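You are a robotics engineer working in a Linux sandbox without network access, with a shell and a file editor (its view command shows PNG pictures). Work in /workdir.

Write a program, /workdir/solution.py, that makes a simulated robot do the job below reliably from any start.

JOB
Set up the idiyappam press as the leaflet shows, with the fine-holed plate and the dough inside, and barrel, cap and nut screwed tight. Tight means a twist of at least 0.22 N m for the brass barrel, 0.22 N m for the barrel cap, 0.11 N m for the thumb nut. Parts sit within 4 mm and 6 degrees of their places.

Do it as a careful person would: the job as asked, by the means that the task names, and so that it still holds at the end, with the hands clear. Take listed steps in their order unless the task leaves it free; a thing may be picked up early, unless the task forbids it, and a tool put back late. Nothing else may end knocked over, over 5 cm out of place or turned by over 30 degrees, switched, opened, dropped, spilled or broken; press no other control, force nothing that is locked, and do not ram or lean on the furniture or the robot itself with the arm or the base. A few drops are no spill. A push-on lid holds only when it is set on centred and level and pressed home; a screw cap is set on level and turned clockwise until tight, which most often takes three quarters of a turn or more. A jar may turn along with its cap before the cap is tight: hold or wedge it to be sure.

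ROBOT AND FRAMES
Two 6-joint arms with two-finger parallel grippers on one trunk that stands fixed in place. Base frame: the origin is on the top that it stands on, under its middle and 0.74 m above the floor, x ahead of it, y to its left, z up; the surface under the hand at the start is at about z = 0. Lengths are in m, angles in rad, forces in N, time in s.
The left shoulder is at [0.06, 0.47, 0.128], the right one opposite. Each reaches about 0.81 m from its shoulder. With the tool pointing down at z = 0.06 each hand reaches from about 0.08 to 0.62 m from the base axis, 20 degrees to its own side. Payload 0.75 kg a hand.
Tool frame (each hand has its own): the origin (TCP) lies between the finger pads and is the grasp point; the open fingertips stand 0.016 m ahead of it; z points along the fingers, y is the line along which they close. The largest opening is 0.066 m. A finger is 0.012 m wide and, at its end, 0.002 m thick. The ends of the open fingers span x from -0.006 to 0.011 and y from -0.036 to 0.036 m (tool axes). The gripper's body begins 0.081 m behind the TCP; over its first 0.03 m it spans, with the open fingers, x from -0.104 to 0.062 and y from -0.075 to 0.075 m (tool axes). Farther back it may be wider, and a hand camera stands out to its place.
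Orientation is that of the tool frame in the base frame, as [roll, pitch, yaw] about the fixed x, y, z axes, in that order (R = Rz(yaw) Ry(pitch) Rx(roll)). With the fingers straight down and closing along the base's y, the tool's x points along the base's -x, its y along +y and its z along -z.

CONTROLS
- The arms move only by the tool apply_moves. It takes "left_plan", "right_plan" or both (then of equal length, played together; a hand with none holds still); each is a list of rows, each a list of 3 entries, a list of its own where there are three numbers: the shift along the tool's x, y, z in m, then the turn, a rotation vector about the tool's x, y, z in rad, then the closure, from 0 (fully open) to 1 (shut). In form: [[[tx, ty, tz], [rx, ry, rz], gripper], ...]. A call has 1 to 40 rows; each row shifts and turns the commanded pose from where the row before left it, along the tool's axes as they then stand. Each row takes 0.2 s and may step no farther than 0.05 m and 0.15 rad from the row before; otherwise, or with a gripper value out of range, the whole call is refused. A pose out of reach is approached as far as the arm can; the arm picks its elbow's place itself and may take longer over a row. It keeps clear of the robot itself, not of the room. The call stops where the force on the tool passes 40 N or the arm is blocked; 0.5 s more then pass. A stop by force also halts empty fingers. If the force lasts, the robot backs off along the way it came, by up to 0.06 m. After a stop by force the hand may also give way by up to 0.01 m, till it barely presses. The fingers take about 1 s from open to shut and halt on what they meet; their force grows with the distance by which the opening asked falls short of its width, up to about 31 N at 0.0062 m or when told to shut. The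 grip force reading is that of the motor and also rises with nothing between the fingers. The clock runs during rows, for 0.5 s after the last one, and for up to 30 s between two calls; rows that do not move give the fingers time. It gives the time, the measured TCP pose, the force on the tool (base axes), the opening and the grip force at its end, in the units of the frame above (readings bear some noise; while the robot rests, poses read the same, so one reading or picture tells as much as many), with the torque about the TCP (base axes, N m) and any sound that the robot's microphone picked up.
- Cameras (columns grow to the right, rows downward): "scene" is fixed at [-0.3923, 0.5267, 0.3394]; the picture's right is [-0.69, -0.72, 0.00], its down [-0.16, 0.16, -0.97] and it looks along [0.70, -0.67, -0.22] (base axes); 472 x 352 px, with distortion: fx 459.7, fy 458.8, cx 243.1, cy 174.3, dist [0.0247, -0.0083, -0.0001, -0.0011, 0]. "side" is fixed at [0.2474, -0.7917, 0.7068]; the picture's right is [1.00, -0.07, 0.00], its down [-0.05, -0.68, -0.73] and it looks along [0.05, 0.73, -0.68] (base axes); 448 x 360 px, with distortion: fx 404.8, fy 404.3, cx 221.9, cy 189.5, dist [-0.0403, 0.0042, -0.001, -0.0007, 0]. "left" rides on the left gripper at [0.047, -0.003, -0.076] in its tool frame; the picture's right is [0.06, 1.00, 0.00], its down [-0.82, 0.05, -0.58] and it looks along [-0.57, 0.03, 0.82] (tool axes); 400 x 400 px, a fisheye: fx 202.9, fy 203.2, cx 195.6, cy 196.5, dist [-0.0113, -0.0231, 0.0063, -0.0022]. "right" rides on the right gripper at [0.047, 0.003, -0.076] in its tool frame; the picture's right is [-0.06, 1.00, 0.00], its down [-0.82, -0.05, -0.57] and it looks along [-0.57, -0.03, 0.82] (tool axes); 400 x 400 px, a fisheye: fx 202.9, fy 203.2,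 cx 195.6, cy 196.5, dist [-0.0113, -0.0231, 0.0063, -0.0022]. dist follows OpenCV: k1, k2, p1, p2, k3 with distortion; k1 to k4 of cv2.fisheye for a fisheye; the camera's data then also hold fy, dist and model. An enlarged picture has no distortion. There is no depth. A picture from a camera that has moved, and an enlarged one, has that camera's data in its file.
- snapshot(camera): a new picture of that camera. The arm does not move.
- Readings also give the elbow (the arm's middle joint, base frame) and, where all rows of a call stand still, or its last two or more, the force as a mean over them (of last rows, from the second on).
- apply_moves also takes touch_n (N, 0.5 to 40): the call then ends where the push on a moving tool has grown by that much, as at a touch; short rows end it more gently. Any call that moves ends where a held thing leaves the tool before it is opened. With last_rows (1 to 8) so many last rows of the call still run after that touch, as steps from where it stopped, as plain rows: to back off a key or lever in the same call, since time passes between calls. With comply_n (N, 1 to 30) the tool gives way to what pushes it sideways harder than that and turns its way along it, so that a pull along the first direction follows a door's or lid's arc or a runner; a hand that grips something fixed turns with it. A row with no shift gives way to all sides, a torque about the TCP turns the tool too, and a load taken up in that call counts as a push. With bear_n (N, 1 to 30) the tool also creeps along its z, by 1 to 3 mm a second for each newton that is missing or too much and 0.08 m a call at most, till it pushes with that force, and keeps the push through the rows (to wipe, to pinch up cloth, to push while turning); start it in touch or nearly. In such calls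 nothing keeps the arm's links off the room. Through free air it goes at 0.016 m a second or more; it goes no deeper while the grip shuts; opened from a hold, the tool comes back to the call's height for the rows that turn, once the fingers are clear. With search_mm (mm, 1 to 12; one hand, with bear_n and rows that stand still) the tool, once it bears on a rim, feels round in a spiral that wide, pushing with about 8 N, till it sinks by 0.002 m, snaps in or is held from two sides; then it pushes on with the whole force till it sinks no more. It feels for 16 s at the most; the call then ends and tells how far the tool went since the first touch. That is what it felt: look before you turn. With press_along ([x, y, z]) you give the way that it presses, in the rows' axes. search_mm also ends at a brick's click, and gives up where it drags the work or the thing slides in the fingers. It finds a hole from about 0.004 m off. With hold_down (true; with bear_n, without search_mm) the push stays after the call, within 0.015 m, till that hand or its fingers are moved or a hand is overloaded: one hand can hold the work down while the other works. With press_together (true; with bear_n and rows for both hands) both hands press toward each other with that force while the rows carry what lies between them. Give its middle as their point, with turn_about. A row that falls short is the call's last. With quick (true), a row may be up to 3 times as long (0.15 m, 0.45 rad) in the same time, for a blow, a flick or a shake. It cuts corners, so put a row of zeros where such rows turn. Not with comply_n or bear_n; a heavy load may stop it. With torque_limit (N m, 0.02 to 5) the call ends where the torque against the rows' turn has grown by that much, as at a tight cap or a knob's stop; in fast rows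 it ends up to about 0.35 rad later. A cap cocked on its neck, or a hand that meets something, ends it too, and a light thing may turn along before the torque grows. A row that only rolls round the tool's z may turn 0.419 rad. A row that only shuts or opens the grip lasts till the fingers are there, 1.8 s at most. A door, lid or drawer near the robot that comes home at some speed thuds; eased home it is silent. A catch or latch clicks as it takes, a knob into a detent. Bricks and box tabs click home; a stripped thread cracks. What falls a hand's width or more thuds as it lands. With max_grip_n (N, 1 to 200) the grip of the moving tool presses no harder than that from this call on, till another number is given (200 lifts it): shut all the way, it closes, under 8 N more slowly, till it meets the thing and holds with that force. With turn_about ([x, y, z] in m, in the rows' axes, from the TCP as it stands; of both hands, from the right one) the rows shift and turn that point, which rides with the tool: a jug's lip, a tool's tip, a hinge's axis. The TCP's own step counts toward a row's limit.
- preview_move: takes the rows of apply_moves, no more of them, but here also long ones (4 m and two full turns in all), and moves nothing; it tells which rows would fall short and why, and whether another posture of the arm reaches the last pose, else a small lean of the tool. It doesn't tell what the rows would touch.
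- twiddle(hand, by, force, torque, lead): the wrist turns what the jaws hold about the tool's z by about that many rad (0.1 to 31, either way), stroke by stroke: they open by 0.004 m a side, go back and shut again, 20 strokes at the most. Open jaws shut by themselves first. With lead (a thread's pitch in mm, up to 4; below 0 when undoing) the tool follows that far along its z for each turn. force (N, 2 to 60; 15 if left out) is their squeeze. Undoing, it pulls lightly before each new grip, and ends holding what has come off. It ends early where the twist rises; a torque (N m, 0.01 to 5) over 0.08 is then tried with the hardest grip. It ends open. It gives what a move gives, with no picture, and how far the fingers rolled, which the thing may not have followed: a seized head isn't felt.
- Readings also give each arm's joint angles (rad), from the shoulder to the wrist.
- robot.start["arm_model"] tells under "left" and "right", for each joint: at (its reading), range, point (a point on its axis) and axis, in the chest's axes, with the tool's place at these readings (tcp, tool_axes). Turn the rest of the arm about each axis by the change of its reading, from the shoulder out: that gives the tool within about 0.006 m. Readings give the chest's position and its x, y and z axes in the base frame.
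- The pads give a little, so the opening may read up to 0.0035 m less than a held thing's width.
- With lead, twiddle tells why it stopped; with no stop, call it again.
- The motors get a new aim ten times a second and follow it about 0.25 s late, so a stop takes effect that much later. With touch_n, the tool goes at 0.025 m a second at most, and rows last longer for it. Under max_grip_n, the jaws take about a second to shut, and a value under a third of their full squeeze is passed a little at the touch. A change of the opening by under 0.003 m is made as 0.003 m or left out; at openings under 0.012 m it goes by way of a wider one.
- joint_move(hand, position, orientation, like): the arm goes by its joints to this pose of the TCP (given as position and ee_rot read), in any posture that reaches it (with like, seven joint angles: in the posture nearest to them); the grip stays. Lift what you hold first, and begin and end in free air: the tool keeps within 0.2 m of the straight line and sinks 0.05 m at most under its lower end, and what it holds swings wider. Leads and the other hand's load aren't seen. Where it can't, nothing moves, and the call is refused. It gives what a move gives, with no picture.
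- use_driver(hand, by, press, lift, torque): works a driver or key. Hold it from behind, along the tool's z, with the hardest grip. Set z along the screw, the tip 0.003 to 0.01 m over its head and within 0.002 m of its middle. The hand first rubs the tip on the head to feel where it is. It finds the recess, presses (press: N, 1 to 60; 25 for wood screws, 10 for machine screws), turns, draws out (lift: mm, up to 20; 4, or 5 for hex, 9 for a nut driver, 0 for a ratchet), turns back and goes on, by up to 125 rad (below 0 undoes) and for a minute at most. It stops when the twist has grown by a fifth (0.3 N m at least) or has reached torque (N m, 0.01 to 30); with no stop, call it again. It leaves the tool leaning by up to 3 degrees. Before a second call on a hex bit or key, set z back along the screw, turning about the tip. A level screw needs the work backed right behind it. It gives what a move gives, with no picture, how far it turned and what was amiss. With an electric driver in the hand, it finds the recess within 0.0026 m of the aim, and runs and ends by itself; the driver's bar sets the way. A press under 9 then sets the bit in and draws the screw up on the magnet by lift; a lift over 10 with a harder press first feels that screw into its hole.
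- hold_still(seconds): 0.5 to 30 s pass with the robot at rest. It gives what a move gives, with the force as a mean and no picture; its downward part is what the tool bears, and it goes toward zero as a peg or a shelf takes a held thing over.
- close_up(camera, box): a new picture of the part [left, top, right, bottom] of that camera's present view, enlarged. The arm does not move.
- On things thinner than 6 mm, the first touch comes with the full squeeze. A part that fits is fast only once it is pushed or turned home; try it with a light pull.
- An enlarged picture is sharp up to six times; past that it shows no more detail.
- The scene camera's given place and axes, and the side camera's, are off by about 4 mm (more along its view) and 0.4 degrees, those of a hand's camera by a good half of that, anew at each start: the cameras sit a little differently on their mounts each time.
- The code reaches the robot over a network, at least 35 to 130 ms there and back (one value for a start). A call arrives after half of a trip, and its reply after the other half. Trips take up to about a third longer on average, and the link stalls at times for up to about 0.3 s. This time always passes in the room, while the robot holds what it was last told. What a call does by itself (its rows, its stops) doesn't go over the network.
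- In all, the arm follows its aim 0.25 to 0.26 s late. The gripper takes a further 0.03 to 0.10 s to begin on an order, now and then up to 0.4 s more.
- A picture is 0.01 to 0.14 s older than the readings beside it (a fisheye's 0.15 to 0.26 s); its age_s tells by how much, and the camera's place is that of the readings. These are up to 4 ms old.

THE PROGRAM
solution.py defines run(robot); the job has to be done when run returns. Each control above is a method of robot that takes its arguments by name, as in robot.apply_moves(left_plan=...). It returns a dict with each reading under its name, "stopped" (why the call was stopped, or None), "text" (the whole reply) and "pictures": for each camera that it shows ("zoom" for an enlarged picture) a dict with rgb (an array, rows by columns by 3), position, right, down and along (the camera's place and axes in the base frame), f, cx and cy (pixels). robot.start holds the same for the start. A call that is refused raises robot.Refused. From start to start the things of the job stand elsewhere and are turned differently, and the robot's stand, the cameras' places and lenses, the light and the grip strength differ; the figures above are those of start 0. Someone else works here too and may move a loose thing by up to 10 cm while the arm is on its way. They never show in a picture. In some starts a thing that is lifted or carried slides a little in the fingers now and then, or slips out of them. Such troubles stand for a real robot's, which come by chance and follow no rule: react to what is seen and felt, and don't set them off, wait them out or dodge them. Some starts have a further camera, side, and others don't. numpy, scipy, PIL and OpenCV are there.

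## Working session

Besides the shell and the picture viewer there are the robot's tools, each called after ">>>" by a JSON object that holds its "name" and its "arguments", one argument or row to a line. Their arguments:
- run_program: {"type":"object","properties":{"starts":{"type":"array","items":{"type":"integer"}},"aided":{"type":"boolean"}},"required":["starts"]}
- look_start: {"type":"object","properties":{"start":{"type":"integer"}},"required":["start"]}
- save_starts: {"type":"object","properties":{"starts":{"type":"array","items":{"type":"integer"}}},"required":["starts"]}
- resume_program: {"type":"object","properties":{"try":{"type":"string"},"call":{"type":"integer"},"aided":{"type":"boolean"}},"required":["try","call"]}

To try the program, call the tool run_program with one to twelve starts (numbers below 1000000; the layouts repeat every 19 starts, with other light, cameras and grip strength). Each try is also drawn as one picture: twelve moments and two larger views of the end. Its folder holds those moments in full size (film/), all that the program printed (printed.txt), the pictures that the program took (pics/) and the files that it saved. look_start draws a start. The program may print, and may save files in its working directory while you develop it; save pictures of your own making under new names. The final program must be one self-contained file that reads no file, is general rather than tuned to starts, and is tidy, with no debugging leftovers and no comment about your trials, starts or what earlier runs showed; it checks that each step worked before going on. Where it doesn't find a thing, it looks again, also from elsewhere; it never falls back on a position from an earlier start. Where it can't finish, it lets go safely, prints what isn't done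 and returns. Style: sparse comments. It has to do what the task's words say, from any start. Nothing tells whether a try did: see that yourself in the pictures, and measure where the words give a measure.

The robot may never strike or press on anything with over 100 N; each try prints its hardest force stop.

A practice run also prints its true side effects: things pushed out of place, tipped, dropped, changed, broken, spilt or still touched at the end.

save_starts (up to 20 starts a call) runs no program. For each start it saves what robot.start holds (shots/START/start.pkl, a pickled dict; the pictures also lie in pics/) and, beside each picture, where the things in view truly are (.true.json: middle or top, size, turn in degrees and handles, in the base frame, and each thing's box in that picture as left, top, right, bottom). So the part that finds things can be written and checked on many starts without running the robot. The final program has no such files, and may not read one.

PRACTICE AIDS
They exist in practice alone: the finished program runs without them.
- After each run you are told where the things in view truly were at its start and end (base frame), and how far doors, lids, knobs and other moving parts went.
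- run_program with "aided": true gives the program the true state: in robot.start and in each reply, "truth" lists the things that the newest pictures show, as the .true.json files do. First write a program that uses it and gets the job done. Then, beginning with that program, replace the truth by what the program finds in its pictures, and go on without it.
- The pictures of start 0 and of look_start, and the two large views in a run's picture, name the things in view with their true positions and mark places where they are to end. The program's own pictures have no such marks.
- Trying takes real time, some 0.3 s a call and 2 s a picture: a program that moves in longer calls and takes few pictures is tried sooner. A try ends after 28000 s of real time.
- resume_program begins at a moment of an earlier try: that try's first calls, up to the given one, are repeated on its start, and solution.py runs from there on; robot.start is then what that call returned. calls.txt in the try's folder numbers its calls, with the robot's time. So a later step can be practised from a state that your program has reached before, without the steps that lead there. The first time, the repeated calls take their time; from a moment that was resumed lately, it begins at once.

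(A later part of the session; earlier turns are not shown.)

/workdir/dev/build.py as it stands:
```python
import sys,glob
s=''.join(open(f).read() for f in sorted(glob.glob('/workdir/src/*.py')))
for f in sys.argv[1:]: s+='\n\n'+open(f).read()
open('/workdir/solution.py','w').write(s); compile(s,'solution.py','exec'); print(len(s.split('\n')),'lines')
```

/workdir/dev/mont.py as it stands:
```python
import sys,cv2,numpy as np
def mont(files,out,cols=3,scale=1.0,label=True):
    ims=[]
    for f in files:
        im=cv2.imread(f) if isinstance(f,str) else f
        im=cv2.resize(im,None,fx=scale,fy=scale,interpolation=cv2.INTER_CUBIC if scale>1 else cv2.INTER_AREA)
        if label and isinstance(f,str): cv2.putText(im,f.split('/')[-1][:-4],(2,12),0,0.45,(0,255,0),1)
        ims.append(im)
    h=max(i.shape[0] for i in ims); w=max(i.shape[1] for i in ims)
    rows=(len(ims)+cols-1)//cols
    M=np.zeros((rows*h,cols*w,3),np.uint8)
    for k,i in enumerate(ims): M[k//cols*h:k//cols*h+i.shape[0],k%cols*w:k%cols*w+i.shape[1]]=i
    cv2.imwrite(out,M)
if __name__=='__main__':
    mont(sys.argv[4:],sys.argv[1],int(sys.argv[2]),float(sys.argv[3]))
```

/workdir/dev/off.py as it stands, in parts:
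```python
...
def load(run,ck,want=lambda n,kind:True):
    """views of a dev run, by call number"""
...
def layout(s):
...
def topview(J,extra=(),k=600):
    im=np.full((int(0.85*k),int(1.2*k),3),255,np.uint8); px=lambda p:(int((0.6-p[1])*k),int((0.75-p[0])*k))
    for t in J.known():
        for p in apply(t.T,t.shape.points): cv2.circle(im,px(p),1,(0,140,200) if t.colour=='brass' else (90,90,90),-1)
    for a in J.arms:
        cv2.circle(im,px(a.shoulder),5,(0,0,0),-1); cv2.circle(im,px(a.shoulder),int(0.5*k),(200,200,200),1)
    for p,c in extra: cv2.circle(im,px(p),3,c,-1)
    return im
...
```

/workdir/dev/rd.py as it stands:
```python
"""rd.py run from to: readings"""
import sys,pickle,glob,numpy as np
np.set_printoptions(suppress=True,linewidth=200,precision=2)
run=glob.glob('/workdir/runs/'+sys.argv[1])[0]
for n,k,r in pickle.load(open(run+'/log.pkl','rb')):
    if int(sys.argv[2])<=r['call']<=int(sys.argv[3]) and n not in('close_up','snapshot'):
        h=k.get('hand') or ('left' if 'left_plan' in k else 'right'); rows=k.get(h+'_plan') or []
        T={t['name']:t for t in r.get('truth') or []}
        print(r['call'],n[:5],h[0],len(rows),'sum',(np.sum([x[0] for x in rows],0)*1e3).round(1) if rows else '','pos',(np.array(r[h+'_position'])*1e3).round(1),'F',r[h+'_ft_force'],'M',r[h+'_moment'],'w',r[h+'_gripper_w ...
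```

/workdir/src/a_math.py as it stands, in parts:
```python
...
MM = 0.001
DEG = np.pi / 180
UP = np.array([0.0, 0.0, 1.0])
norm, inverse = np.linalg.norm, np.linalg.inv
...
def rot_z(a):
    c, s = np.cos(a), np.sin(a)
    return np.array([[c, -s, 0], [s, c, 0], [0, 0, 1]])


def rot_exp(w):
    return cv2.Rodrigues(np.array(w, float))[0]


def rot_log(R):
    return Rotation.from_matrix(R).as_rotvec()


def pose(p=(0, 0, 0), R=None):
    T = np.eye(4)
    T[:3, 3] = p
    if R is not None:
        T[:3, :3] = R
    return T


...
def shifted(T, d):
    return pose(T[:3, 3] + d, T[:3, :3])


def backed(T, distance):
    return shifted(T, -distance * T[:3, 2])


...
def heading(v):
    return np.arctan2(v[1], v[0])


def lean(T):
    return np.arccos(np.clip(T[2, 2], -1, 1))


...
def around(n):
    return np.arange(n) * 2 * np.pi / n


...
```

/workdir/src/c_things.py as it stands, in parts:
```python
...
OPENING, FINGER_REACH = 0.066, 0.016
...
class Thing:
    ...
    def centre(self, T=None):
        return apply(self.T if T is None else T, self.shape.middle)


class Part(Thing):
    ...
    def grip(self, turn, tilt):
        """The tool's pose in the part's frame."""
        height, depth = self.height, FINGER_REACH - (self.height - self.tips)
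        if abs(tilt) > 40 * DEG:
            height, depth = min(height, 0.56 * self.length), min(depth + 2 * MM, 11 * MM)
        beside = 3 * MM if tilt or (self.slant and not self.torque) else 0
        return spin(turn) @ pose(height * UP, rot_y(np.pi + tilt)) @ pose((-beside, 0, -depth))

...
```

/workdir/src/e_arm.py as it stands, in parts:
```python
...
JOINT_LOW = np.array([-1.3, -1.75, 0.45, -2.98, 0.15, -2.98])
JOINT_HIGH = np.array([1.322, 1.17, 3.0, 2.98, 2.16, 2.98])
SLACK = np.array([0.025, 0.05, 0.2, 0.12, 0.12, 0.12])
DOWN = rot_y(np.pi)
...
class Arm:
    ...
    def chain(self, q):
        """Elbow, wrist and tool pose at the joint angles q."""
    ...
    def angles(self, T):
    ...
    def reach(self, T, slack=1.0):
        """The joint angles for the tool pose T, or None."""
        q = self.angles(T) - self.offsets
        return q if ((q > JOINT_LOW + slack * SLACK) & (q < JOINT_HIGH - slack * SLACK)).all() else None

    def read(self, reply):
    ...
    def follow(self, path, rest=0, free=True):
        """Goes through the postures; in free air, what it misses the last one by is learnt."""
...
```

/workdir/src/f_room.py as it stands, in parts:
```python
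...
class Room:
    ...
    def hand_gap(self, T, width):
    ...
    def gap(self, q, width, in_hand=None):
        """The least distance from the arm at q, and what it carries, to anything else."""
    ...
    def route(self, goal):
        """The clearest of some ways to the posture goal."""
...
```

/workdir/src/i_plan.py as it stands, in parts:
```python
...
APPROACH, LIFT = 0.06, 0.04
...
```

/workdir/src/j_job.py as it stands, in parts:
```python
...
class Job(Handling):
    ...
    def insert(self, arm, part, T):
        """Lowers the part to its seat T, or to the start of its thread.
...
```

```bash
cd /workdir; python3 dev/lg.py 048_start55 502 530 | cut -c1-200 | head -24; python3 dev/lg.py 048_start55 560 590 | cut -c1-200;  python3 dev/rd.py 048_start55 566 582 'cross handle' 'brass plunger' | cut -c1-250; python3 - <<'E'
import pickle
T={};last=None
for n,k,r in pickle.load(open('/workdir/runs/048_start55/log.pkl','rb')):
    T.update({t['name']:t for t in r.get('truth') or []})
    if r['call']>582:
        d=round((T['cross handle']['yaw']-T['brass plunger']['yaw']+45)%90-45)
        if last is None or abs(d-last)>1: print(r['call'],d,end=' | '); last=d
E
```

```text
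# 048_start55
502 832 fit cap q0.77 d [0.1 -0.2 0.2 -0.2 0.1 -0. ] at [329.2 69.5 128.7] L0.2 err [-2.8 0.8 0.7]
502 832 -> is_seated True
502 832 -> tighten true [0.332, 0.069, 0.14] yaw -39.0 tilt 0
502 832 -> mount true [0.332, 0.069, 0.14] yaw -39.0 tilt 0
502 832 == mount handle: ck_502
502 832 mount handle
502 832 place_stand
502 832 hop handle right tilt 0 [230 -30 0]L0
502 832 pick right handle [0 0 20]L180
507 844 fit handle q0.48 d [-1.6 -3.4 0.2 0.1 -0. 0.2] at [404.4 -175.6 0.2] L0.1 err [33.4 49.4 0.2]
507 844 x the handle is not where it was
507 844 x the handle is not where it was
507 844 == recover: ck_507
507 844 recover handle
507 844 free_hands
509 846 take_stock
527 885 find_press (.,.,.,.)
527 885 -> find_press True
527 885 -> take_stock stand [-4 0 1] fine-ho [-4 0 0] barrel [-4 0 0] dough [-4 0 -1] plunger [-4 0 0] cap [-4 0 0] handle [-4 0 0] nut [-2 0 -1] leaflet [-2 2 -1] plate r [-6 0 -5] saucer [
527 885 == mount handle: ck_527
527 885 mount handle
527 885 place_stand
527 885 hop handle right tilt 0 [260 -50 0]L0
# 048_start55
561 947 fit handle q0.79 d [0. 0. 0. -0. -0. -0.] at [326.6 70.4 235.7] L0.2 err [-2.4 0.3 0.7]
561 947 lower left [329 69 229]L0
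563 950 -> lower True left [0.8 0.7 2.4 0. -0.2 0.2]
566 952 entry [0.3 -0.7 29. -0.1 0.1 -0. ]
566 952 insert left handle [329 69 199]L0
566 952 lower left [329 69 213]L0 0.004
571 959 -> lower True left [0.6 0. -0.8 -0.2 -0.1 -0.1]
572 966 lower left [329 69 199]L0 0.002
574 973 wiggle 2.9>0.8 at 208
576 980 wiggle 3.5>2.3 at 206
578 987 wiggle 3.9>0.0 at 200
579 988 -> lower True left [-0.6 0.6 -0.4 -0.1 -0.2 -0. ]
579 988 -> insert True
581 991 is_seated left handle 0.000
582 991 fit stand q0.73 d [0.2 -0.3 0.6 -0.1 0.1 0.1] at [328.6 69.3 0.6] L0.2 err [-3.2 0.4 1.1]
583 991 fit plunger q0.68 d [-0.2 -0.2 0.7 0.1 0.1 -11.7] at [328.7 69.2 122.3] L0.3 err [-3.1 1.2 1.8]
584 991 fit handle q0.80 d [-0.3 -0.1 -1.1 -0.3 -0.1 0. ] at [328.8 69.1 199.2] L0.3 err [-2.2 1.1 0.2]
584 991 -> is_seated True
584 991 -> mount true [0.331, 0.068, 0.207] yaw -170.0 tilt 0
584 991 == mount nut: ck_584
584 991 mount nut
584 991 place_stand
584 991 hop nut right tilt 30 None
584 991 pick right nut [3 -1 20]L150
588 1005 fit nut q0.75 d [-1.5 0.4 1. 0.1 0.1 -0. ] at [179.9 -181.4 1. ] L0.1 err [-3.7 0.6 0.2]
590 1007 fit nut q0.75 d [-0.1 0.3 0.1 -0.1 -0. 0. ] at [179.8 -181.1 1. ] L0.1 err [-3.8 0.9 0.2]
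566 apply l 1 sum [-0.3 -0.1 -0.1] pos [330.8  61.6 243.6] F [2.3, -3.7, -0.9] M [-0.07, -0.07, 0.02] w 0.023 g 32.9 None ([0.331, 0.068, 0.235], -80.0, 0) ([0.332, 0.069, 0.173], 132.0, 0)
567 apply l 3 sum [-0.3  0.   3.8] pos [330.5  62.2 240.6] F [6.0, -8.8, 3.3] M [0.1, 0.06, 0.08] w 0.023 g 33.1 None ([0.331, 0.069, 0.232], -80.0, 0) ([0.332, 0.069, 0.173], 132.0, 0)
568 apply l 4 sum [-0.1  0.2  4. ] pos [330.9  62.7 236.6] F [5.7, -9.3, 2.9] M [0.05, 0.0, 0.0] w 0.023 g 32.7 None ([0.331, 0.069, 0.228], -80.0, 0) ([0.332, 0.069, 0.173], 132.0, 0)
569 apply l 4 sum [0.4 0.9 3.9] pos [330.5  62.6 232.5] F [6.7, -9.3, 3.6] M [0.11, 0.09, 0.01] w 0.023 g 33.1 None ([0.331, 0.069, 0.224], -80.0, 0) ([0.332, 0.069, 0.173], 132.0, 0)
570 apply l 4 sum [-0.1 -0.4  3.9] pos [330.9  62.3 228.7] F [5.3, -8.5, 3.2] M [0.09, 0.12, -0.01] w 0.023 g 33.0 None ([0.331, 0.069, 0.22], -80.0, 0) ([0.331, 0.069, 0.173], 132.0, 0)
571 apply l 4 sum [0.  0.5 3.8] pos [331.2  62.4 227.9] F [4.5, -6.8, 2.9] M [-0.02, 0.08, -0.05] w 0.023 g 33.3 None ([0.331, 0.069, 0.219], -80.0, 0) ([0.332, 0.069, 0.172], 132.0, 0)
572 apply l 32 sum [-0.4  0.4  5.4] pos [328.3  64.5 226.6] F [0.4, 1.8, -0.9] M [-0.02, 0.01, 0.02] w 0.023 g 32.7 None ([0.329, 0.07, 0.218], -170.0, 1) ([0.331, 0.069, 0.171], 114.0, 1)
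573 apply l 3 sum [-0.3 -1.1  7.1] pos [328.9  63.8 226.2] F [0.6, 0.0, 2.3] M [0.12, 0.07, 0.02] w 0.023 g 33.1 None ([0.33, 0.07, 0.217], -170.0, 1) ([0.331, 0.069, 0.171], 114.0, 1)
574 apply l 25 sum [-0.3  0.8  0.1] pos [328.7  64.1 224.1] F [-2.6, 5.4, -1.0] M [-0.09, -0.01, -0.02] w 0.023 g 32.9 None ([0.33, 0.07, 0.215], -170.0, 1) ([0.331, 0.069, 0.169], 114.0, 2)
575 apply l 4 sum [-0.  -0.2  3.3] pos [329.2  63.5 223.5] F [-0.3, 2.7, 2.5] M [0.07, 0.07, -0.02] w 0.023 g 33.1 None ([0.33, 0.069, 0.214], -170.0, 1) ([0.331, 0.069, 0.169], 113.0, 1)
576 apply l 25 sum [0.4 0.7 0.1] pos [329.4  64.5 222.3] F [-3.5, 5.3, 0.3] M [-0.08, -0.1, 0.0] w 0.023 g 32.7 None ([0.331, 0.07, 0.213], -170.0, 1) ([0.331, 0.069, 0.168], 112.0, 1)
577 apply l 4 sum [ 1.1 -0.5  5.2] pos [329.6  63.  220.6] F [1.1, 0.7, 5.8] M [0.02, 0.03, -0.03] w 0.023 g 33.0 None ([0.331, 0.069, 0.212], -170.0, 1) ([0.331, 0.069, 0.166], 111.0, 0)
578 apply l 25 sum [-0.5  0.9 -1.8] pos [329.3  62.8 216.6] F [-4.0, 6.6, -3.0] M [-0.07, -0.08, -0.01] w 0.023 g 33.1 None ([0.331, 0.069, 0.207], -170.0, 1) ([0.331, 0.069, 0.173], 106.0, 1)
579 apply l 3 sum [ 0.4  2.8 -6.9] pos [328.9  63.6 214.4] F [5.1, -8.6, 2.5] M [0.12, 0.06, 0.02] w 0.023 g 32.9 None ([0.33, 0.069, 0.205], -170.0, 1) ([0.331, 0.069, 0.172], 106.0, 1)
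580 apply l 2 sum [0. 0. 0.] pos [328.9  64.1 212.3] F [5.2, -8.0, 2.3] M [0.13, 0.07, 0.03] w 0.046 g 0.1 None ([0.331, 0.068, 0.207], -170.0, 0) ([0.332, 0.068, 0.173], 106.0, 0)
581 apply l 5 sum [ -1.6  -2.  -23.2] pos [327.7  65.7 246.4] F [-4.1, 7.6, -3.1] M [-0.1, -0.03, 0.02] w 0.046 g 0.0 None ([0.331, 0.068, 0.207], -170.0, 0) ([0.332, 0.068, 0.173], 106.0, 0)
583 -6 | 
```

```bash
cd /workdir; cat > dev/t60.py <<'E'
import sys; sys.path.insert(0,'/workdir/dev')
exec(open('/workdir/dev/off.py').read())
J=layout(11); K=J.kit
for t in K.parts: t.T=None
for part in (K.nut,K.cap,K.dough,K.barrel):
    room=J.room(J.arms[1],part,alone=True); room.points=room.points[:1]+5
    for rest in part.rests:
        T=shifted(rest,[0.25,-0.2,0]); out=[]
        up=T[2,:3]
        for tilt in np.arange(-175,181,5)*DEG:
            G=part.grip(heading(up) if abs(up[2])<0.95 else 0,tilt); g=room.hand_gap(T@G,part.opening)
            G2=part.grip((heading(up) if abs(up[2])<0.95 else 0)+np.pi,tilt); g=max(g,room.hand_gap(T@G2,part.opening))
            if g>2.5*MM: out.append(round(tilt/DEG))
        runs=np.split(out,np.where(np.diff(out)>5)[0]+1)
        print(part.name,round(lean(rest)/DEG),[(int(r[0]),int(r[-1])) for r in runs if len(r)])
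E
OMP_NUM_THREADS=1 python3 dev/t60.py
```

```text
nut 0 [(-45, 40)]
nut 90 [(-140, -50), (40, 130)]
nut 180 [(-175, -140), (130, 180)]
cap 0 [(-50, 40)]
cap 90 [(-150, -45), (30, 135)]
cap 180 [(-175, -140), (130, 180)]
dough 0 [(-55, 45)]
dough 90 [(-145, -50), (35, 130)]
barrel 0 [(-70, 50)]
barrel 97 [(-155, -50), (40, 140)]
barrel 180 [(-175, -130), (120, 180)]
```

```bash
cd /workdir; cat > dev/t61.py <<'E'
import sys; sys.path.insert(0,'/workdir/dev')
exec(open('/workdir/dev/off.py').read())
J=layout(15); K=J.kit
for t in K.things: print(t.name,t.T[:3,3].round(3),end='; ')
part=K.nut; arm=J.arms[1]; room=J.room(arm,part,alone=True); res=[]
for turn,tilt,side in itertools.product(around(48),np.arange(-60,61,5)*DEG,np.arange(-30,31,10)*DEG):
    G=part.grip(turn,tilt); tool=part.T@G; c=pose(part.centre()); 
    tool=c@pose(R=rot_exp(side*np.cross(tool[:3,1],UP)))@inverse(c)@tool
    q=arm.angles(tool); lo=JOINT_LOW.copy(); hi=JOINT_HIGH.copy()
    m=np.minimum(q-lo,hi-q)/SLACK
    if m.min()>-1: res.append((min(room.gap(q,part.opening)*1e3/3,m.min()*2),room.gap(q,part.opening)*1e3,room.hand_gap(tool,part.opening)*1e3,turn/DEG,tilt/DEG,side/DEG,q,m.min()))
print()
for s in (0,10,20,30):
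    for r in sorted([r for r in res if abs(abs(r[5])-s)<1],key=lambda r:-r[0])[:3]: print(*[np.round(x,2) for x in r])
cv2.imwrite('/tmp/m.png',topview(J))
E
OMP_NUM_THREADS=1 python3 dev/t61.py; ls shots/15/pics
```

```text
stand [ 0.19 -0.03  0.  ]; fine-holed plate [0.29 0.23 0.02]; barrel [0.09 0.13 0.03]; dough [0.1  0.31 0.01]; plunger [ 0.18 -0.21  0.  ]; cap [ 0.08 -0.26  0.  ]; handle [ 0.26 -0.3   0.  ]; nut [-0.01 -0.36  0.  ]; leaflet [ 0.49 -0.09  0.  ]; plate rest [0.29 0.23 0.  ]; saucer [0.1  0.31 0.  ]; spare plate [0.27 0.15 0.02]; spare plate [0.31 0.31 0.02]; 
0.0 0.0 0.0 105.0 -45.0 0.0 [ 0.74 -0.28  3.    0.8   1.04 -2.71] 0.02
0.0 0.0 0.0 105.0 -40.0 0.0 [ 0.86 -0.42  3.    0.78  1.02 -2.52] 0.02
0.0 0.0 0.0 105.0 -35.0 0.0 [ 1.02 -0.53  2.99  0.74  0.98 -2.31] 0.04
0.0 0.0 0.0 262.5 25.0 -10.0 [ 1.26 -0.66  2.99  0.62  0.89  1.61] 0.07
0.0 0.0 0.0 270.0 25.0 -10.0 [ 1.26 -0.58  2.95  0.61  0.91  1.48] 0.24
0.0 0.0 0.0 270.0 30.0 -10.0 [ 1.09 -0.55  2.98  0.69  0.95  1.25] 0.09
-1.28 -3.84 -3.84 270.0 20.0 -20.0 [ 1.31 -0.38  2.84  0.55  0.97  1.58] 0.45
-1.28 -3.84 -3.84 262.5 20.0 -20.0 [ 1.27 -0.43  2.88  0.58  0.95  1.66] 0.59
-1.28 -3.85 -3.85 255.0 20.0 -20.0 [ 1.25 -0.5   2.92  0.61  0.93  1.74] 0.41
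-2.25 -6.74 -6.74 52.5 0.0 30.0 [ 1.35 -0.29  2.79  0.53  1.   -0.92] -0.92
-2.25 -6.74 -6.74 232.5 0.0 -30.0 [ 1.35 -0.29  2.79  0.53  1.    2.22] -0.92
-2.25 -6.75 -6.75 45.0 0.0 30.0 [ 1.3  -0.34  2.83  0.57  0.98 -0.86] 0.87
000_left.json
000_left.png
000_left.true.json
000_right.json
000_right.png
000_right.true.json
000_scene.json
000_scene.png
000_scene.true.json
000_side.json
000_side.png
000_side.true.json
```

```bash
cd /workdir; python3 dev/mont.py /tmp/m2.png 2 1.5 shots/15/pics/000_scene.png shots/15/pics/000_side.png; python3 - <<'E'
import json
for t in json.load(open('/workdir/shots/15/pics/000_side.true.json'))['things']: print(t['name'],t['centre'],t.get('box'))
E
```

```text
press stand [0.186, -0.031, 0.036] [176, 164, 233, 215]
fine-holed plate [0.292, 0.232, 0.026] [166, 108, 180, 120]
dough roll [0.102, 0.309, 0.027] [100, 124, 116, 142]
brass plunger [0.185, -0.215, 0.053] [244, 216, 260, 241]
cross handle [0.258, -0.302, 0.008] [270, 219, 320, 257]
brass barrel [0.125, 0.122, 0.029] [134, 151, 169, 182]
barrel cap [0.08, -0.259, 0.012] [224, 260, 247, 284]
thumb nut [-0.006, -0.356, 0.01] [232, 319, 245, 332]
slotted plate [0.272, 0.154, 0.026] [177, 125, 192, 138]
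leaflet [0.494, -0.085, 0.133] [222, 26, 371, 204]
plate rest [0.292, 0.232, 0.011] [150, 91, 199, 149]
star plate [0.313, 0.309, 0.026] [155, 92, 170, 104]
steel saucer [0.102, 0.309, 0.006] [94, 125, 126, 150]
```

View /tmp/m2.png

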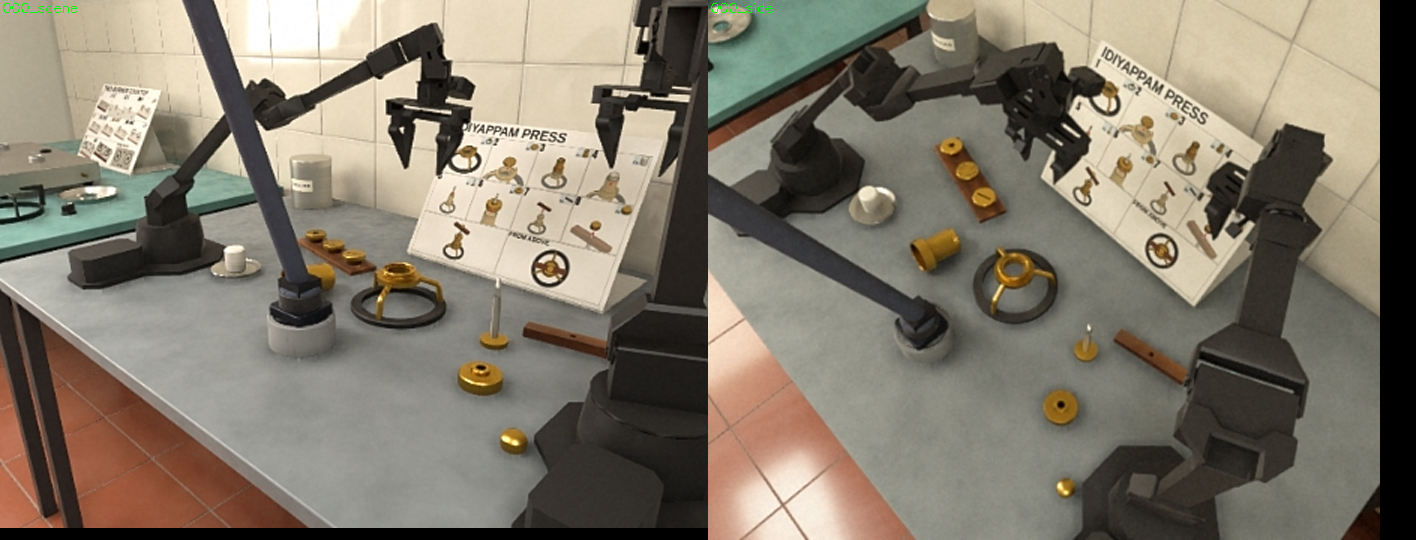

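```bash
cd /workdir; sed -i 's/^for t in K.things: print.*$/for t in K.parts[:-1]: t.T=None/' dev/t61.py; OMP_NUM_THREADS=1 python3 dev/t61.py; grep -rn "1\.32\|joint 1\|waist" dev/*.py | head -5; python3 - <<'E'
import pickle,glob,numpy as np
m=[]
for f in glob.glob('/workdir/runs/0[0-2]*/log.pkl'):
    try: L=pickle.load(open(f,'rb'))
    except Exception: continue
    for n,k,r in L:
        for h in('left','right'):
            if h+'_joint angles' in r: m.append((r[h+'_joint angles'][0],f[14:26],n))
        if n=='preview_move' and len(m)%7==0: pass
m.sort(); print(m[-3:],m[:2])
E
grep -rhil "preview" runs/00*/solution.py | head
```

```text
0.0 0.0 0.0 105.0 -45.0 0.0 [ 0.74 -0.28  3.    0.8   1.04 -2.71] 0.02
0.0 0.0 0.0 105.0 -40.0 0.0 [ 0.86 -0.42  3.    0.78  1.02 -2.52] 0.02
0.0 0.0 0.0 105.0 -35.0 0.0 [ 1.02 -0.53  2.99  0.74  0.98 -2.31] 0.04
0.0 0.0 0.0 262.5 25.0 -10.0 [ 1.26 -0.66  2.99  0.62  0.89  1.61] 0.07
0.0 0.0 0.0 270.0 25.0 -10.0 [ 1.26 -0.58  2.95  0.61  0.91  1.48] 0.24
0.0 0.0 0.0 270.0 30.0 -10.0 [ 1.09 -0.55  2.98  0.69  0.95  1.25] 0.09
-1.28 -3.84 -3.84 270.0 20.0 -20.0 [ 1.31 -0.38  2.84  0.55  0.97  1.58] 0.45
-1.28 -3.84 -3.84 262.5 20.0 -20.0 [ 1.27 -0.43  2.88  0.58  0.95  1.66] 0.59
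-1.28 -3.85 -3.85 255.0 20.0 -20.0 [ 1.25 -0.5   2.92  0.61  0.93  1.74] 0.41
-2.25 -6.74 -6.74 52.5 0.0 30.0 [ 1.35 -0.29  2.79  0.53  1.   -0.92] -0.92
-2.25 -6.74 -6.74 232.5 0.0 -30.0 [ 1.35 -0.29  2.79  0.53  1.    2.22] -0.92
-2.25 -6.75 -6.75 45.0 0.0 30.0 [ 1.3  -0.34  2.83  0.57  0.98 -0.86] 0.87
dev/t32.py:4:    print(s,'stand',S[:2,3],'d',[round(norm((S[:3,3]-a.shoulder)[:2]),2) for a in J.arms],'waist',[round(a.sign*heading(S[:3,3]-a.shoulder),2) for a in J.arms],' '.join(f'{p.name[:4]}:{lean(p.T)/DEG:.0f}' for p in K.parts))
[(1.34, '005_start8/l', 'apply_moves'), (1.34, '005_start8/l', 'apply_moves'), (1.342, '005_start8/l', 'apply_moves')] [(-0.721, '005_start0/l', 'apply_moves'), (-0.534, '009_start0/l', 'apply_moves')]
runs/004_start0/solution.py
runs/006_start0/solution.py
runs/008_start0/solution.py
```

```bash
cd /workdir; for r in 004 006 008; do echo == $r; grep -n -i "preview" runs/${r}_start0/solution.py | head -4 | cut -c1-250; head -c 1500 runs/${r}_start0/printed.txt; done; python3 - <<'E'
import pickle,glob,numpy as np
L=pickle.load(open('/workdir/runs/005_start8/log.pkl','rb'))
for n,k,r in L:
    for h in('left','right'):
        if h+'_joint angles' in r and r[h+'_joint angles'][0]>1.33 and h+'_plan' in k: print(r[h+'_joint angles'],' | '.join(l for l in r['text'].split('\n') if not l.startswith(('left_','right_','chest','time_s')))[:300])
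E
```

```text
== 004
28:    r=robot.preview_move(right_plan=[[[0,0,-0.3],[0,0,0],0]]); print(r['text'],r.keys())
/workdir/runs/004_start0 ['.link', 'solution.py', 'printed.txt', 'pics']
['shots', 'solution.py', 'dev', 'pics', 'start0', 'runs']
start 0.0 [0.2927, -0.1981, 0.2983] [-3.131, -0.009, -3.138] [-0.3, 0.7, 0.1] [0.862, 0.033, 0.0, 1.295, 0.002, 1.827, 0.859] None
(0, 0, 0)x1 (0, 0, 0) 0.50 0.8 [0.2927, -0.1981, 0.2983] [-3.131, -0.009, -3.138] [1.0, -0.3, 0.7] [0.862, 0.033, 0.0, 1.295, 0.002, 1.827, 0.859] None
time_s: 0.8
left_position: [0.347, 0.0637, 0.2279]
left_ee_rot: [3.126, -0.009, 3.138]
left_ft_force: [1.4, -0.9, 0.0]
left_mean force: [0.22, -0.93, 0.61]
left_moment: [0.09, 0.12, 0.02]
left_gripper_width: 0.0659
left_grip_force: 0.0
left_joint angles: [0.956, 0.567, 0.0, 0.738, -0.002, 1.854, 0.951]
left_elbow: [0.182, 0.297, 0.3488]
right_position: [0.2927, -0.1981, 0.2983]
right_ee_rot: [-3.131, -0.009, -3.138]
right_ft_force: [1.0, -0.3, 0.7]
right_mean force: [-0.01, -0.02, 0.19]
right_moment: [0.0, 0.01, 0.01]
right_gripper_width: 0.0659
right_grip_force: 0.1
right_joint angles: [0.862, 0.033, 0.0, 1.295, 0.002, 1.827, 0.859]
right_elbow: [0.1048, -0.4171, 0.426]
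right joints allow a turn about the tool's z of: [2.094, -3.84]
chest position: [0.0001, -0.0001, 0.1279]
chest axes: [[1.0, 0.0, 0.0], [0.0, 1.0, 0.0], [0.0, 0.0, 1.0]]
dict_keys(['stopped', 'text', 'time_s', 'left_position', 'left_ee_rot', 'left_ft_force', 'left_mean force', 'left_moment', 'left_gripper_width', 'left_grip_force', 'left_joint angles', 'left_elbow', 'right_position', 'right_ee_rot', 'ri== 006
8:        return robot.preview_move(right_plan=rows)['text'][:260]
0.3 0.2 1.3 every row is in reach
0.3 0.2 1.4 right hand would fall short: row 3 (row 3: the arm would meet the robot's body; short by 0.019 m and 0.07 rad; no clear posture reaches the last pose from here; it does with the tool turned by [-0.157, 0.209, 0.0] rad about the base axes)
0.3 0.2 1.6 right hand would fall short: row 3, 4, 5 (row 3: the arm would meet the robot's body; short by 0.019 m and 0.07 rad; no clear posture reaches the last pose from here; it does with the tool turned by [-0.017, 0.524, 0.0] rad about the base axes)
0.3 0.2 1.9 right hand would fall short: row 3, 4, 5, 6, 7, 8 (row 3: the arm would meet the robot's body; short by 0.019 m and 0.07 rad; no clear posture reaches the last pose from here)
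0.2 0.15 1.3 every row is in reach
0.2 0.15 1.4 right hand would fall short: row 3 (row 3: the arm would meet the robot's body; short by 0.012 m and 0.07 rad; no clear posture reaches the last pose from here; it does with the tool turned by [-0.157, 0.209, 0.0] rad about the base axes)
0.2 0.15 1.6 right hand would fall short: row 3, 4, 5 (row 3: the arm would meet the robot's body; short by 0.012 m and 0.07 rad; no clear posture reaches the last pose from here; it does with the tool turned by [-0.017, 0.524, 0.0] rad about the base axes)
0.2 0.15 1.9 right hand would fall short: row 3, 4, 5, 6, 7, 8 (row 3: the arm would meet the robot's body; short by 0.012 m and 0.07 rad; no clear posture reaches the last pose from here)
0.4 0.12 1.3 every row is in reach
0== 008
34:    print(robot.preview_move(right_plan=[[[0,0,-0.1],[0,0,0],0]])['text'])
pre None [ 360.7 -516.5   42.4] [1.2, -0.4, 2.0] [-0.02, 0.11, 0.05] 98.5
    ["right joints allow a turn about the tool's z of: [3.142, -2.793]"]
touch stopped in row 9 (right hand): the force on the tool changed by as much as was asked; the commanded pose now lies on the row's line, as far along as the tool got [ 361.4 -516.6   16.4] [0.8, 0.5, 2.1] [-0.17, -0.16, 0.07] 100.8
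    ["right joints allow a turn about the tool's z of: [3.142, -2.793]", "stopped in row 9 (right hand): the force on the tool changed by as much as was asked; the commanded pose now lies on the row's line, as far along as the tool got"]
still None [ 360.9 -516.5   16.4] [1.7, 0.0, -0.3] [-0.1, -0.16, 0.06] 102.0
    ["right joints allow a turn about the tool's z of: [3.142, -2.793]"]
up None [ 356.  -515.6   20.4] [0.8, 0.1, -4.4] [-0.08, -0.17, 0.01] 102.8
    ["right joints allow a turn about the tool's z of: [3.142, -2.793]"]
bear None [ 360.4 -516.6   16.3] [0.2, 1.4, 3.7] [-0.25, -0.15, 0.03] 105.4
    ["right joints allow a turn about the tool's z of: [3.142, -2.793]"]
still None [ 360.4 -516.5   16.4] [0.3, 1.1, 1.6] [-0.12, -0.18, 0.04] 106.5
    ["right joints allow a turn about the tool's z of: [3.142, -2.793]"]
bear None [ 360.7 -516.7   16.2] [-5.3, 0.7, 17.7] [-0.51, 0.38, -0.14] 109.1
    ["right joints allow a turn about the tool's z of: [3.142, -2.793]"]
still None [ 360.7 -516.7   16.2] [-3.0, 1.9, 10.5] [-0.35, 0.04, -0.06] 110.7
    []
up None [ 355.4 -515.5   25.2] [0.0, -0.1, -4.1[1.332, 0.112, 0.0, 1.63, -0.433, 1.269, 0.789] left joints allow a turn about the tool's z of: [3.84, -2.269]
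[1.339, 0.506, 0.0, 0.972, -0.129, 1.651, -1.272] left hand out of reach, approached as far as the arm can: row 4 (row 4: the arm would meet the robot's body; short by 0.002 m and 0.087 rad) | left joints allow a turn about the tool's z of: [1.745, -4.189]
[1.335, 0.129, 0.0, 1.611, -0.162, 1.025, 1.758] left hand out of reach, approached as far as the arm can: row 7 (row 7: the arm would meet the robot's body; short by 0.014 m and 0.14 rad) | left joints allow a turn about the tool's z of: [4.712, -1.222]
[1.339, 0.305, 0.0, 1.389, -0.145, 1.358, 0.34] left hand out of reach, approached as far as the arm can: row 20 (row 20: the arm would meet the robot's body; short by 0.003 m and 0.07 rad) | left joints allow a turn about the tool's z of: [0.175, -2.618]
[1.34, -0.183, 0.0, 2.176, 0.087, 0.466, 1.063] left hand out of reach, approached as far as the arm can: row 9 (row 9: the arm would meet the robot's body; short by 0.01 m and 0.14 rad) | left joints allow a turn about the tool's z of: [4.014, -1.92]
[1.337, -0.829, 0.0, 2.716, 0.311, 0.866, 2.857] left hand out of reach, approached as far as the arm can: row 7 (row 7: the arm would meet the robot's body; short by 0.025 m and 0.035 rad) | left joints allow a turn about the tool's z of: [3.84, -0.175]
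[1.34, 0.133, 0.0, 1.461, -0.237, 1.379, 0.485] right hand out of reach, approached as far as the arm can: row 18 (row 18: the arm would meet the robot's body; short by 0.002 m and 0.07 rad) | right joints allow a turn about the tool's z of: [2.443, -3.491]
[1.34, 0.133, 0.0, 1.463, -0.237, 1.379, 0.485] right hand out of reach, approached as far as the arm can: row 1 (row 1: the arm would meet the robot's body; short by 0.014 m and 0.122 rad) | right joints allow a turn about the tool's z of: [2.443, -3.491]
[1.34, 0.133, 0.0, 1.463, -0.241, 1.379, 0.494] right hand out of reach, approached as far as the arm can: row 1 (row 1: the arm would meet the robot's body; short by 0.006 m and 0.14 rad) | right joints allow a turn about the tool's z of: [2.443, 0.0]
[1.34, 0.133, 0.0, 1.463, -0.241, 1.379, 0.492] right hand out of reach, approached as far as the arm can: row 1 (row 1: the arm would meet the robot's body; short by 0.01 m and 0.122 rad) | right joints allow a turn about the tool's z of: [2.443, -3.491]
[1.34, 0.133, 0.0, 1.463, -0.243, 1.379, 0.49] right hand out of reach, approached as far as the arm can: row 1 (row 1: the arm would meet the robot's body; short by 0.008 m and 0.122 rad) | right joints allow a turn about the tool's z of: [2.443, 0.0]
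[1.342, -0.101, 0.0, 1.836, -0.257, 0.876, 0.862] right hand out of reach, approached as far as the arm can: row 5 (row 5: the arm would meet the robot's body; short by 0.004 m and 0.122 rad) | right joints allow a turn about the tool's z of: [2.094, -3.84]
[1.339, -0.244, 0.0, 1.864, -0.286, 1.148, 2.421] right hand out of reach, approached as far as the arm can: row 13 (row 13: the arm would meet the robot's body; short by 0.007 m and 0.14 rad) | right joints allow a turn about the tool's z of: [0.524, 0.0]
[1.339, -0.246, 0.0, 1.864, -0.286, 1.148, 2.421] right hand out of reach, approached as far as the arm can: row 1 (row 1: the arm would meet the robot's body; short by 0.006 m and 0.14 rad) | right joints allow a turn about the tool's z of: [0.524, 0.0]
[1.335, -0.592, 0.0, 2.204, -0.218, 0.906, 2.67] right hand out of reach, approached as far as the arm can: row 5 (row 5: the arm would meet the robot's body; short by 0.003 m and 0.035 rad) | right joints allow a turn about the tool's z of: [0.349, -5.585]
```

```bash
cd /workdir; cat > dev/t61.py <<'E'
import sys; sys.path.insert(0,'/workdir/dev')
exec(open('/workdir/dev/off.py').read())
J=layout(15); K=J.kit
for t in K.parts[:-1]: t.T=None
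part=K.nut; arm=J.arms[1]; room=J.room(arm,part,alone=True); res=[]
for turn,tilt,side in itertools.product(around(72),np.arange(-60,61,5)*DEG,(-16,0,16)):
    G=part.grip(turn,tilt)@pose((0,side*MM,0)); tool=part.T@G
    q=arm.angles(tool); m=np.minimum(q-JOINT_LOW,JOINT_HIGH-q)/SLACK
    if m.min()>0:
        w=part.opening if not side else OPENING
        qs=[arm.angles(S) for S in (backed(tool,APPROACH),shifted(tool,LIFT*UP))]
        res.append((room.gap(q,w)*1e3,room.hand_gap(tool,w)*1e3,turn/DEG,tilt/DEG,side,q,m.min(),[(np.minimum(p-JOINT_LOW,JOINT_HIGH-p)/SLACK).min() for p in qs]))
for s in (0,16):
    for r in sorted([r for r in res if abs(r[4])==s],key=lambda r:-r[0])[:9]: print(*[np.round(x,2) for x in r])
E
OMP_NUM_THREADS=1 python3 dev/t61.py
```

```text
0.0 0.0 105.0 -45.0 0 [ 0.74 -0.28  3.    0.8   1.04 -2.71] 0.02 [0.72 0.33]
0.0 0.0 105.0 -40.0 0 [ 0.86 -0.42  3.    0.78  1.02 -2.52] 0.02 [0.72 0.4 ]
0.0 0.0 105.0 -35.0 0 [ 1.02 -0.53  2.99  0.74  0.98 -2.31] 0.04 [0.74 0.48]
0.0 0.0 105.0 -30.0 0 [ 1.2  -0.61  2.98  0.68  0.92 -2.07] 0.11 [0.8  0.58]
0.0 0.0 110.0 -50.0 0 [ 0.7  -0.11  2.95  0.79  1.07 -2.86] 0.27 [0.96 0.48]
0.0 0.0 110.0 -45.0 0 [ 0.8  -0.24  2.96  0.78  1.05 -2.72] 0.2 [0.89 0.49]
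0.0 0.0 110.0 -40.0 0 [ 0.91 -0.36  2.96  0.76  1.02 -2.56] 0.18 [0.88 0.54]
0.0 0.0 110.0 -35.0 0 [ 1.05 -0.47  2.96  0.72  0.98 -2.37] 0.19 [0.88 0.6 ]
0.0 0.0 110.0 -30.0 0 [ 1.2  -0.55  2.95  0.67  0.93 -2.15] 0.23 [0.92 0.68]
1.08 1.08 155.0 -50.0 -16 [ 1.28  0.12  2.6   0.58  1.21 -2.84] 1.19 [1.65 1.62]
0.0 0.0 95.0 -30.0 -16 [ 1.18 -0.62  2.98  0.72  0.86 -1.96] 0.08 [0.74 0.56]
0.0 0.0 100.0 -45.0 -16 [ 0.75 -0.27  2.99  0.87  1.01 -2.68] 0.07 [0.73 0.38]
0.0 0.0 100.0 -40.0 -16 [ 0.87 -0.39  2.98  0.84  0.98 -2.49] 0.08 [0.74 0.45]
0.0 0.0 100.0 -35.0 -16 [ 1.02 -0.5   2.98  0.79  0.93 -2.28] 0.12 [0.78 0.54]
0.0 0.0 100.0 -30.0 -16 [ 1.19 -0.57  2.96  0.71  0.87 -2.04] 0.2 [0.85 0.65]
0.0 0.0 105.0 -50.0 -16 [ 0.71 -0.1   2.94  0.87  1.05 -2.84] 0.3 [0.95 0.51]
0.0 0.0 105.0 -45.0 -16 [ 0.81 -0.23  2.95  0.85  1.02 -2.69] 0.25 [0.9  0.53]
0.0 0.0 105.0 -40.0 -16 [ 0.92 -0.34  2.95  0.82  0.98 -2.52] 0.25 [0.89 0.59]
```

```bash
cd /workdir; cat > dev/o_t.py <<'E'
def go(J):
    K=J.kit; arm=J.arms[1]; part=K.nut; part.T=pose((-0.006,-0.356,0)); n=0
    arm.follow(J.room(arm).route(arm.reach(pose((0.12,-0.27,0.12),rot_z(1.2)@DOWN))),rest=2)
    for side,tilt in itertools.product((0,1),(-55,-50,-45,-40,-35,-30,30,35,40,45)):
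        out=[]
        for turn in np.arange(115,175,7.5)+(180 if tilt>0 else 0):
            tool=part.T@part.grip(turn*DEG,tilt*DEG)
            if side: tool=shifted(tool,0.016*tool[:3,1]*np.sign(tool[:3,1]@(tool[:3,3]-arm.shoulder)))
            q=arm.angles(tool)
            if q[0]>1.335 or q[2]>3.09 or abs(q[5])>3.04: out.append('   .'); continue
            qa=arm.angles(backed(tool,0.06)); aims=[arm.aim]+[arm.chain(arm.q+(qa-arm.q)*k/4)[2] for k in range(1,5)]+[tool]
            rows=[[S[:3,3].tolist(),rot_log(S[:3,:3]).tolist(),0.0 if side else 0.25] for S in (inverse(A)@B for A,B in zip(aims,aims[1:]))]
            try: t=RB.preview_move(right_plan=rows)['text']
            except RB.Refused as e: out.append('   R'); continue
            import re
            m=re.search(r'short by ([\d.]+) m',t); out.append('  OK' if 'every row' in t else '%3.0f%s'%(float(m.group(1))*1e3,'b' if 'body' in t else 'x') if m else '   ?')
            if 'every row' not in t and n<2: n+=1; print(t[:300])
        print(side,f'{tilt:3d}',''.join(out))
E
python3 dev/build.py dev/o_dev.py dev/o_t.py
```

```text
1926 lines
```

>>> {"name": "run_program", "arguments": {
  "starts": [15]
}}

```text
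start 15: the program ran to its end; ended at 13 s after 83 calls; force stops 0; side effects: none; picture: runs/049_start15/film.png
truly, at the start (base frame, m): press stand middle [0.186, -0.031, 0.036], turned 105.0 degrees; fine-holed plate middle [0.292, 0.232, 0.026], turned -105.0 degrees; dough roll middle [0.102, 0.309, 0.027], turned -110.0 degrees; brass plunger middle [0.185, -0.215, 0.053], turned 26.0 degrees; cross handle middle [0.258, -0.302, 0.008], turned 99.0 degrees; brass barrel middle [0.125, 0.122, 0.029], turned -6.0 degrees; barrel cap middle [0.08, -0.259, 0.012], turned -73.0 degrees; thumb nut middle [-0.006, -0.356, 0.01], turned 56.0 degrees; slotted plate middle [0.272, 0.154, 0.026], turned -75.0 degrees; leaflet middle [0.494, -0.085, 0.133], turned -92.0 degrees; plate rest middle [0.292, 0.232, 0.011], turned -105.0 degrees; star plate middle [0.313, 0.309, 0.026], turned -105.0 degrees; steel saucer middle [0.102, 0.309, 0.006], turned -110.0 degrees
truly, at the end (base frame, m): press stand middle [0.186, -0.031, 0.036], turned 105.0 degrees; fine-holed plate middle [0.292, 0.232, 0.026], turned -105.0 degrees; dough roll middle [0.102, 0.309, 0.027], turned -110.0 degrees; brass plunger middle [0.185, -0.215, 0.053], turned 26.0 degrees; cross handle middle [0.258, -0.302, 0.008], turned 99.0 degrees; brass barrel middle [0.125, 0.122, 0.029], turned -6.0 degrees; barrel cap middle [0.08, -0.259, 0.012], turned -73.0 degrees; thumb nut middle [-0.006, -0.356, 0.01], turned 56.0 degrees; slotted plate middle [0.272, 0.154, 0.026], turned -75.0 degrees; leaflet middle [0.494, -0.085, 0.133], turned -92.0 degrees; plate rest middle [0.292, 0.232, 0.011], turned -105.0 degrees; star plate middle [0.313, 0.309, 0.026], turned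 -105.0 degrees; steel saucer middle [0.102, 0.309, 0.006], turned -110.0 degrees
right hand would fall short: row 2, 3, 4, 5 (row 2: the arm would meet the robot's body; short by 0.026 m and 0.227 rad; no clear posture reaches the last pose from here)
right hand would fall short: row 2, 3, 4, 5 (row 2: the arm would meet the robot's body; short by 0.019 m and 0.192 rad; no clear posture reaches the last pose from here)
0 -55    .   .   .   .   . 26b 19b 11b
0 -50    .   .   .   .   . 25b 18b 10b
0 -45    .   .   .   .   . 23b 15b  9b
0 -40    .   .   .   .   . 20b 12b  6b
0 -35    .   .   .   . 14b 13b  8b 36b
0 -30    .   .   .   . 35b  3b 37b 31b
0  30    .   .   . 18b 16b 13b  6b 33b
0  35    .   .   .   . 32b 22b 15b  7b
0  40    .   .   .   .   . 29b 20b 13b
0  45    .   .   .   .   . 33b 23b 15b
1 -55    .   .   .   . 26b 17b 10b  3b
1 -50    .   .   .   . 24b 16b  9b 32b
1 -45    .   .   .   . 21b 13b  6b 30b
1 -40    .   .   .   . 16b  9b  4b 28b
1 -35    .   .   . 11b  9b 35b 30b 24b
1 -30    .   . 24b 32b 32b 26b 22b 19b
1  30    .   . 16b 14b  6b 34b 28b 22b
1  35    .   .   . 30b 20b 12b  5b 26b
1  40    .   .   .   . 28b 19b 11b  3b
1  45    .   .   .   . 33b 24b 15b  6b
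```

```bash
cd /workdir; sed -i 's/np.arange(115,175,7.5)/np.arange(165,226,5)/' dev/o_t.py; python3 dev/build.py dev/o_dev.py dev/o_t.py
```

```text
1926 lines
```

>>> {"name": "run_program", "arguments": {
  "starts": [15]
}}

```text
start 15: the program ran to its end; ended at 24 s after 186 calls; force stops 0; side effects: none; picture: runs/050_start15/film.png
truly, at the start (base frame, m): press stand middle [0.186, -0.031, 0.036], turned 105.0 degrees; fine-holed plate middle [0.292, 0.232, 0.026], turned -105.0 degrees; dough roll middle [0.102, 0.309, 0.027], turned -110.0 degrees; brass plunger middle [0.185, -0.215, 0.053], turned 26.0 degrees; cross handle middle [0.258, -0.302, 0.008], turned 99.0 degrees; brass barrel middle [0.125, 0.122, 0.029], turned -6.0 degrees; barrel cap middle [0.08, -0.259, 0.012], turned -73.0 degrees; thumb nut middle [-0.006, -0.356, 0.01], turned 56.0 degrees; slotted plate middle [0.272, 0.154, 0.026], turned -75.0 degrees; leaflet middle [0.494, -0.085, 0.133], turned -92.0 degrees; plate rest middle [0.292, 0.232, 0.011], turned -105.0 degrees; star plate middle [0.313, 0.309, 0.026], turned -105.0 degrees; steel saucer middle [0.102, 0.309, 0.006], turned -110.0 degrees
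truly, at the end (base frame, m): press stand middle [0.186, -0.031, 0.036], turned 105.0 degrees; fine-holed plate middle [0.292, 0.232, 0.026], turned -105.0 degrees; dough roll middle [0.102, 0.309, 0.027], turned -110.0 degrees; brass plunger middle [0.185, -0.215, 0.053], turned 26.0 degrees; cross handle middle [0.258, -0.302, 0.008], turned 99.0 degrees; brass barrel middle [0.125, 0.122, 0.029], turned -6.0 degrees; barrel cap middle [0.08, -0.259, 0.012], turned -73.0 degrees; thumb nut middle [-0.006, -0.356, 0.01], turned 56.0 degrees; slotted plate middle [0.272, 0.154, 0.026], turned -75.0 degrees; leaflet middle [0.494, -0.085, 0.133], turned -92.0 degrees; plate rest middle [0.292, 0.232, 0.011], turned -105.0 degrees; star plate middle [0.313, 0.309, 0.026], turned -105.0 degrees; steel saucer middle [0.102, 0.309, 0.006], turned -110.0 degrees
right hand would fall short: row 2, 3, 4, 5 (row 2: the arm would meet the robot's body; short by 0.013 m and 0.157 rad; no clear posture reaches the last pose from here)
right hand would fall short: row 2, 3, 4, 5 (row 2: the arm would meet the robot's body; short by 0.008 m and 0.105 rad; no clear posture reaches the last pose from here)
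0 -55  13b  8b  4b 30b 25b 21b 15b  9b 24b 17b  9b 55b   .
0 -50  13b  8b  4b 31b 27b 22b 17b 10b  4b 21b 13b 59b   .
0 -45  11b  7b  3b 31b 27b 23b 19b 13b  6b 24b 18b   .   .
0 -40   8b  5b 34b 30b 26b 23b 19b 15b  9b 28b   .   .   .
0 -35   3b 35b 31b 28b 25b 22b 19b 16b 11b   .   .   .   .
0 -30  34b 30b 28b 25b 23b 21b   .   .   .   .   .   .   .
0  30  36b 30b 26b 22b 18b 15b 11b   .   .   .   .   .   .
0  35  10b  5b 33b 26b 17b 13b  9b  5b 28b   .   .   .   .
0  40  15b  9b  5b 30b 22b 15b  8b  4b 25b 20b 14b   .   .
0  45  17b 12b  7b 32b 26b 18b  9b  3b 23b 18b 11b   .   .
1 -55   5b 30b 26b 20b 15b  7b 21b 10b 55b 46b 37b   .   .
1 -50   4b 30b 25b 21b 17b 11b 23b 14b  7b 52b 42b   .   .
1 -45  32b 28b 25b 21b 17b 12b  6b 19b 12b 60b   .   .   .
1 -40  29b 26b 22b 19b 15b 12b  7b 23b 15b   .   .   .   .
1 -35  25b 22b 20b 17b 14b 11b  7b   .   .   .   .   .   .
1 -30  20b 18b 16b 14b 12b   .   .   .   .   .   .   .   .
1  30  25b 20b 17b 13b  9b  6b   .   .   .   .   .   .   .
1  35  30b 21b 17b 13b  9b  5b 27b 22b   .   .   .   .   .
1  40   5b 30b 22b 13b  7b 26b 23b 18b 10b   .   .   .   .
1  45   9b  4b 27b 18b  9b 23b 18b 13b  6b 55b   .   .   .
```

```bash
cd /workdir; python3 - <<'E'
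import pickle,re,collections
L=pickle.load(open('/workdir/runs/050_start15/log.pkl','rb'))
c=collections.Counter()
for n,k,r in L:
    if n=='preview_move':
        t=r['text']; c[re.sub(r'-?\d+\.\d+','#',t)[:260]]+=1
for t,n in c.most_common(12): print(n,t)
print(L[1][2].get('right_joint angles'),L[2][2].get('right_joint angles'))
E
```

```text
116 right hand would fall short: row 3, 4, 5 (row 3: the arm would meet the robot's body; short by # m and # rad; no clear posture reaches the last pose from here)
34 right hand would fall short: row 4, 5 (row 4: the arm would meet the robot's body; short by # m and # rad; no clear posture reaches the last pose from here)
25 right hand would fall short: row 2, 3, 4, 5 (row 2: the arm would meet the robot's body; short by # m and # rad; no clear posture reaches the last pose from here)
9 right hand would fall short: row 5 (row 5: the arm would meet the robot's body; short by # m and # rad; no clear posture reaches the last pose from here)
[0.456, -0.058, 0.0, 1.536, -0.003, 1.674, 0.454] [1.283, -0.443, 0.0, 2.36, 0.002, 1.222, 0.079]
```

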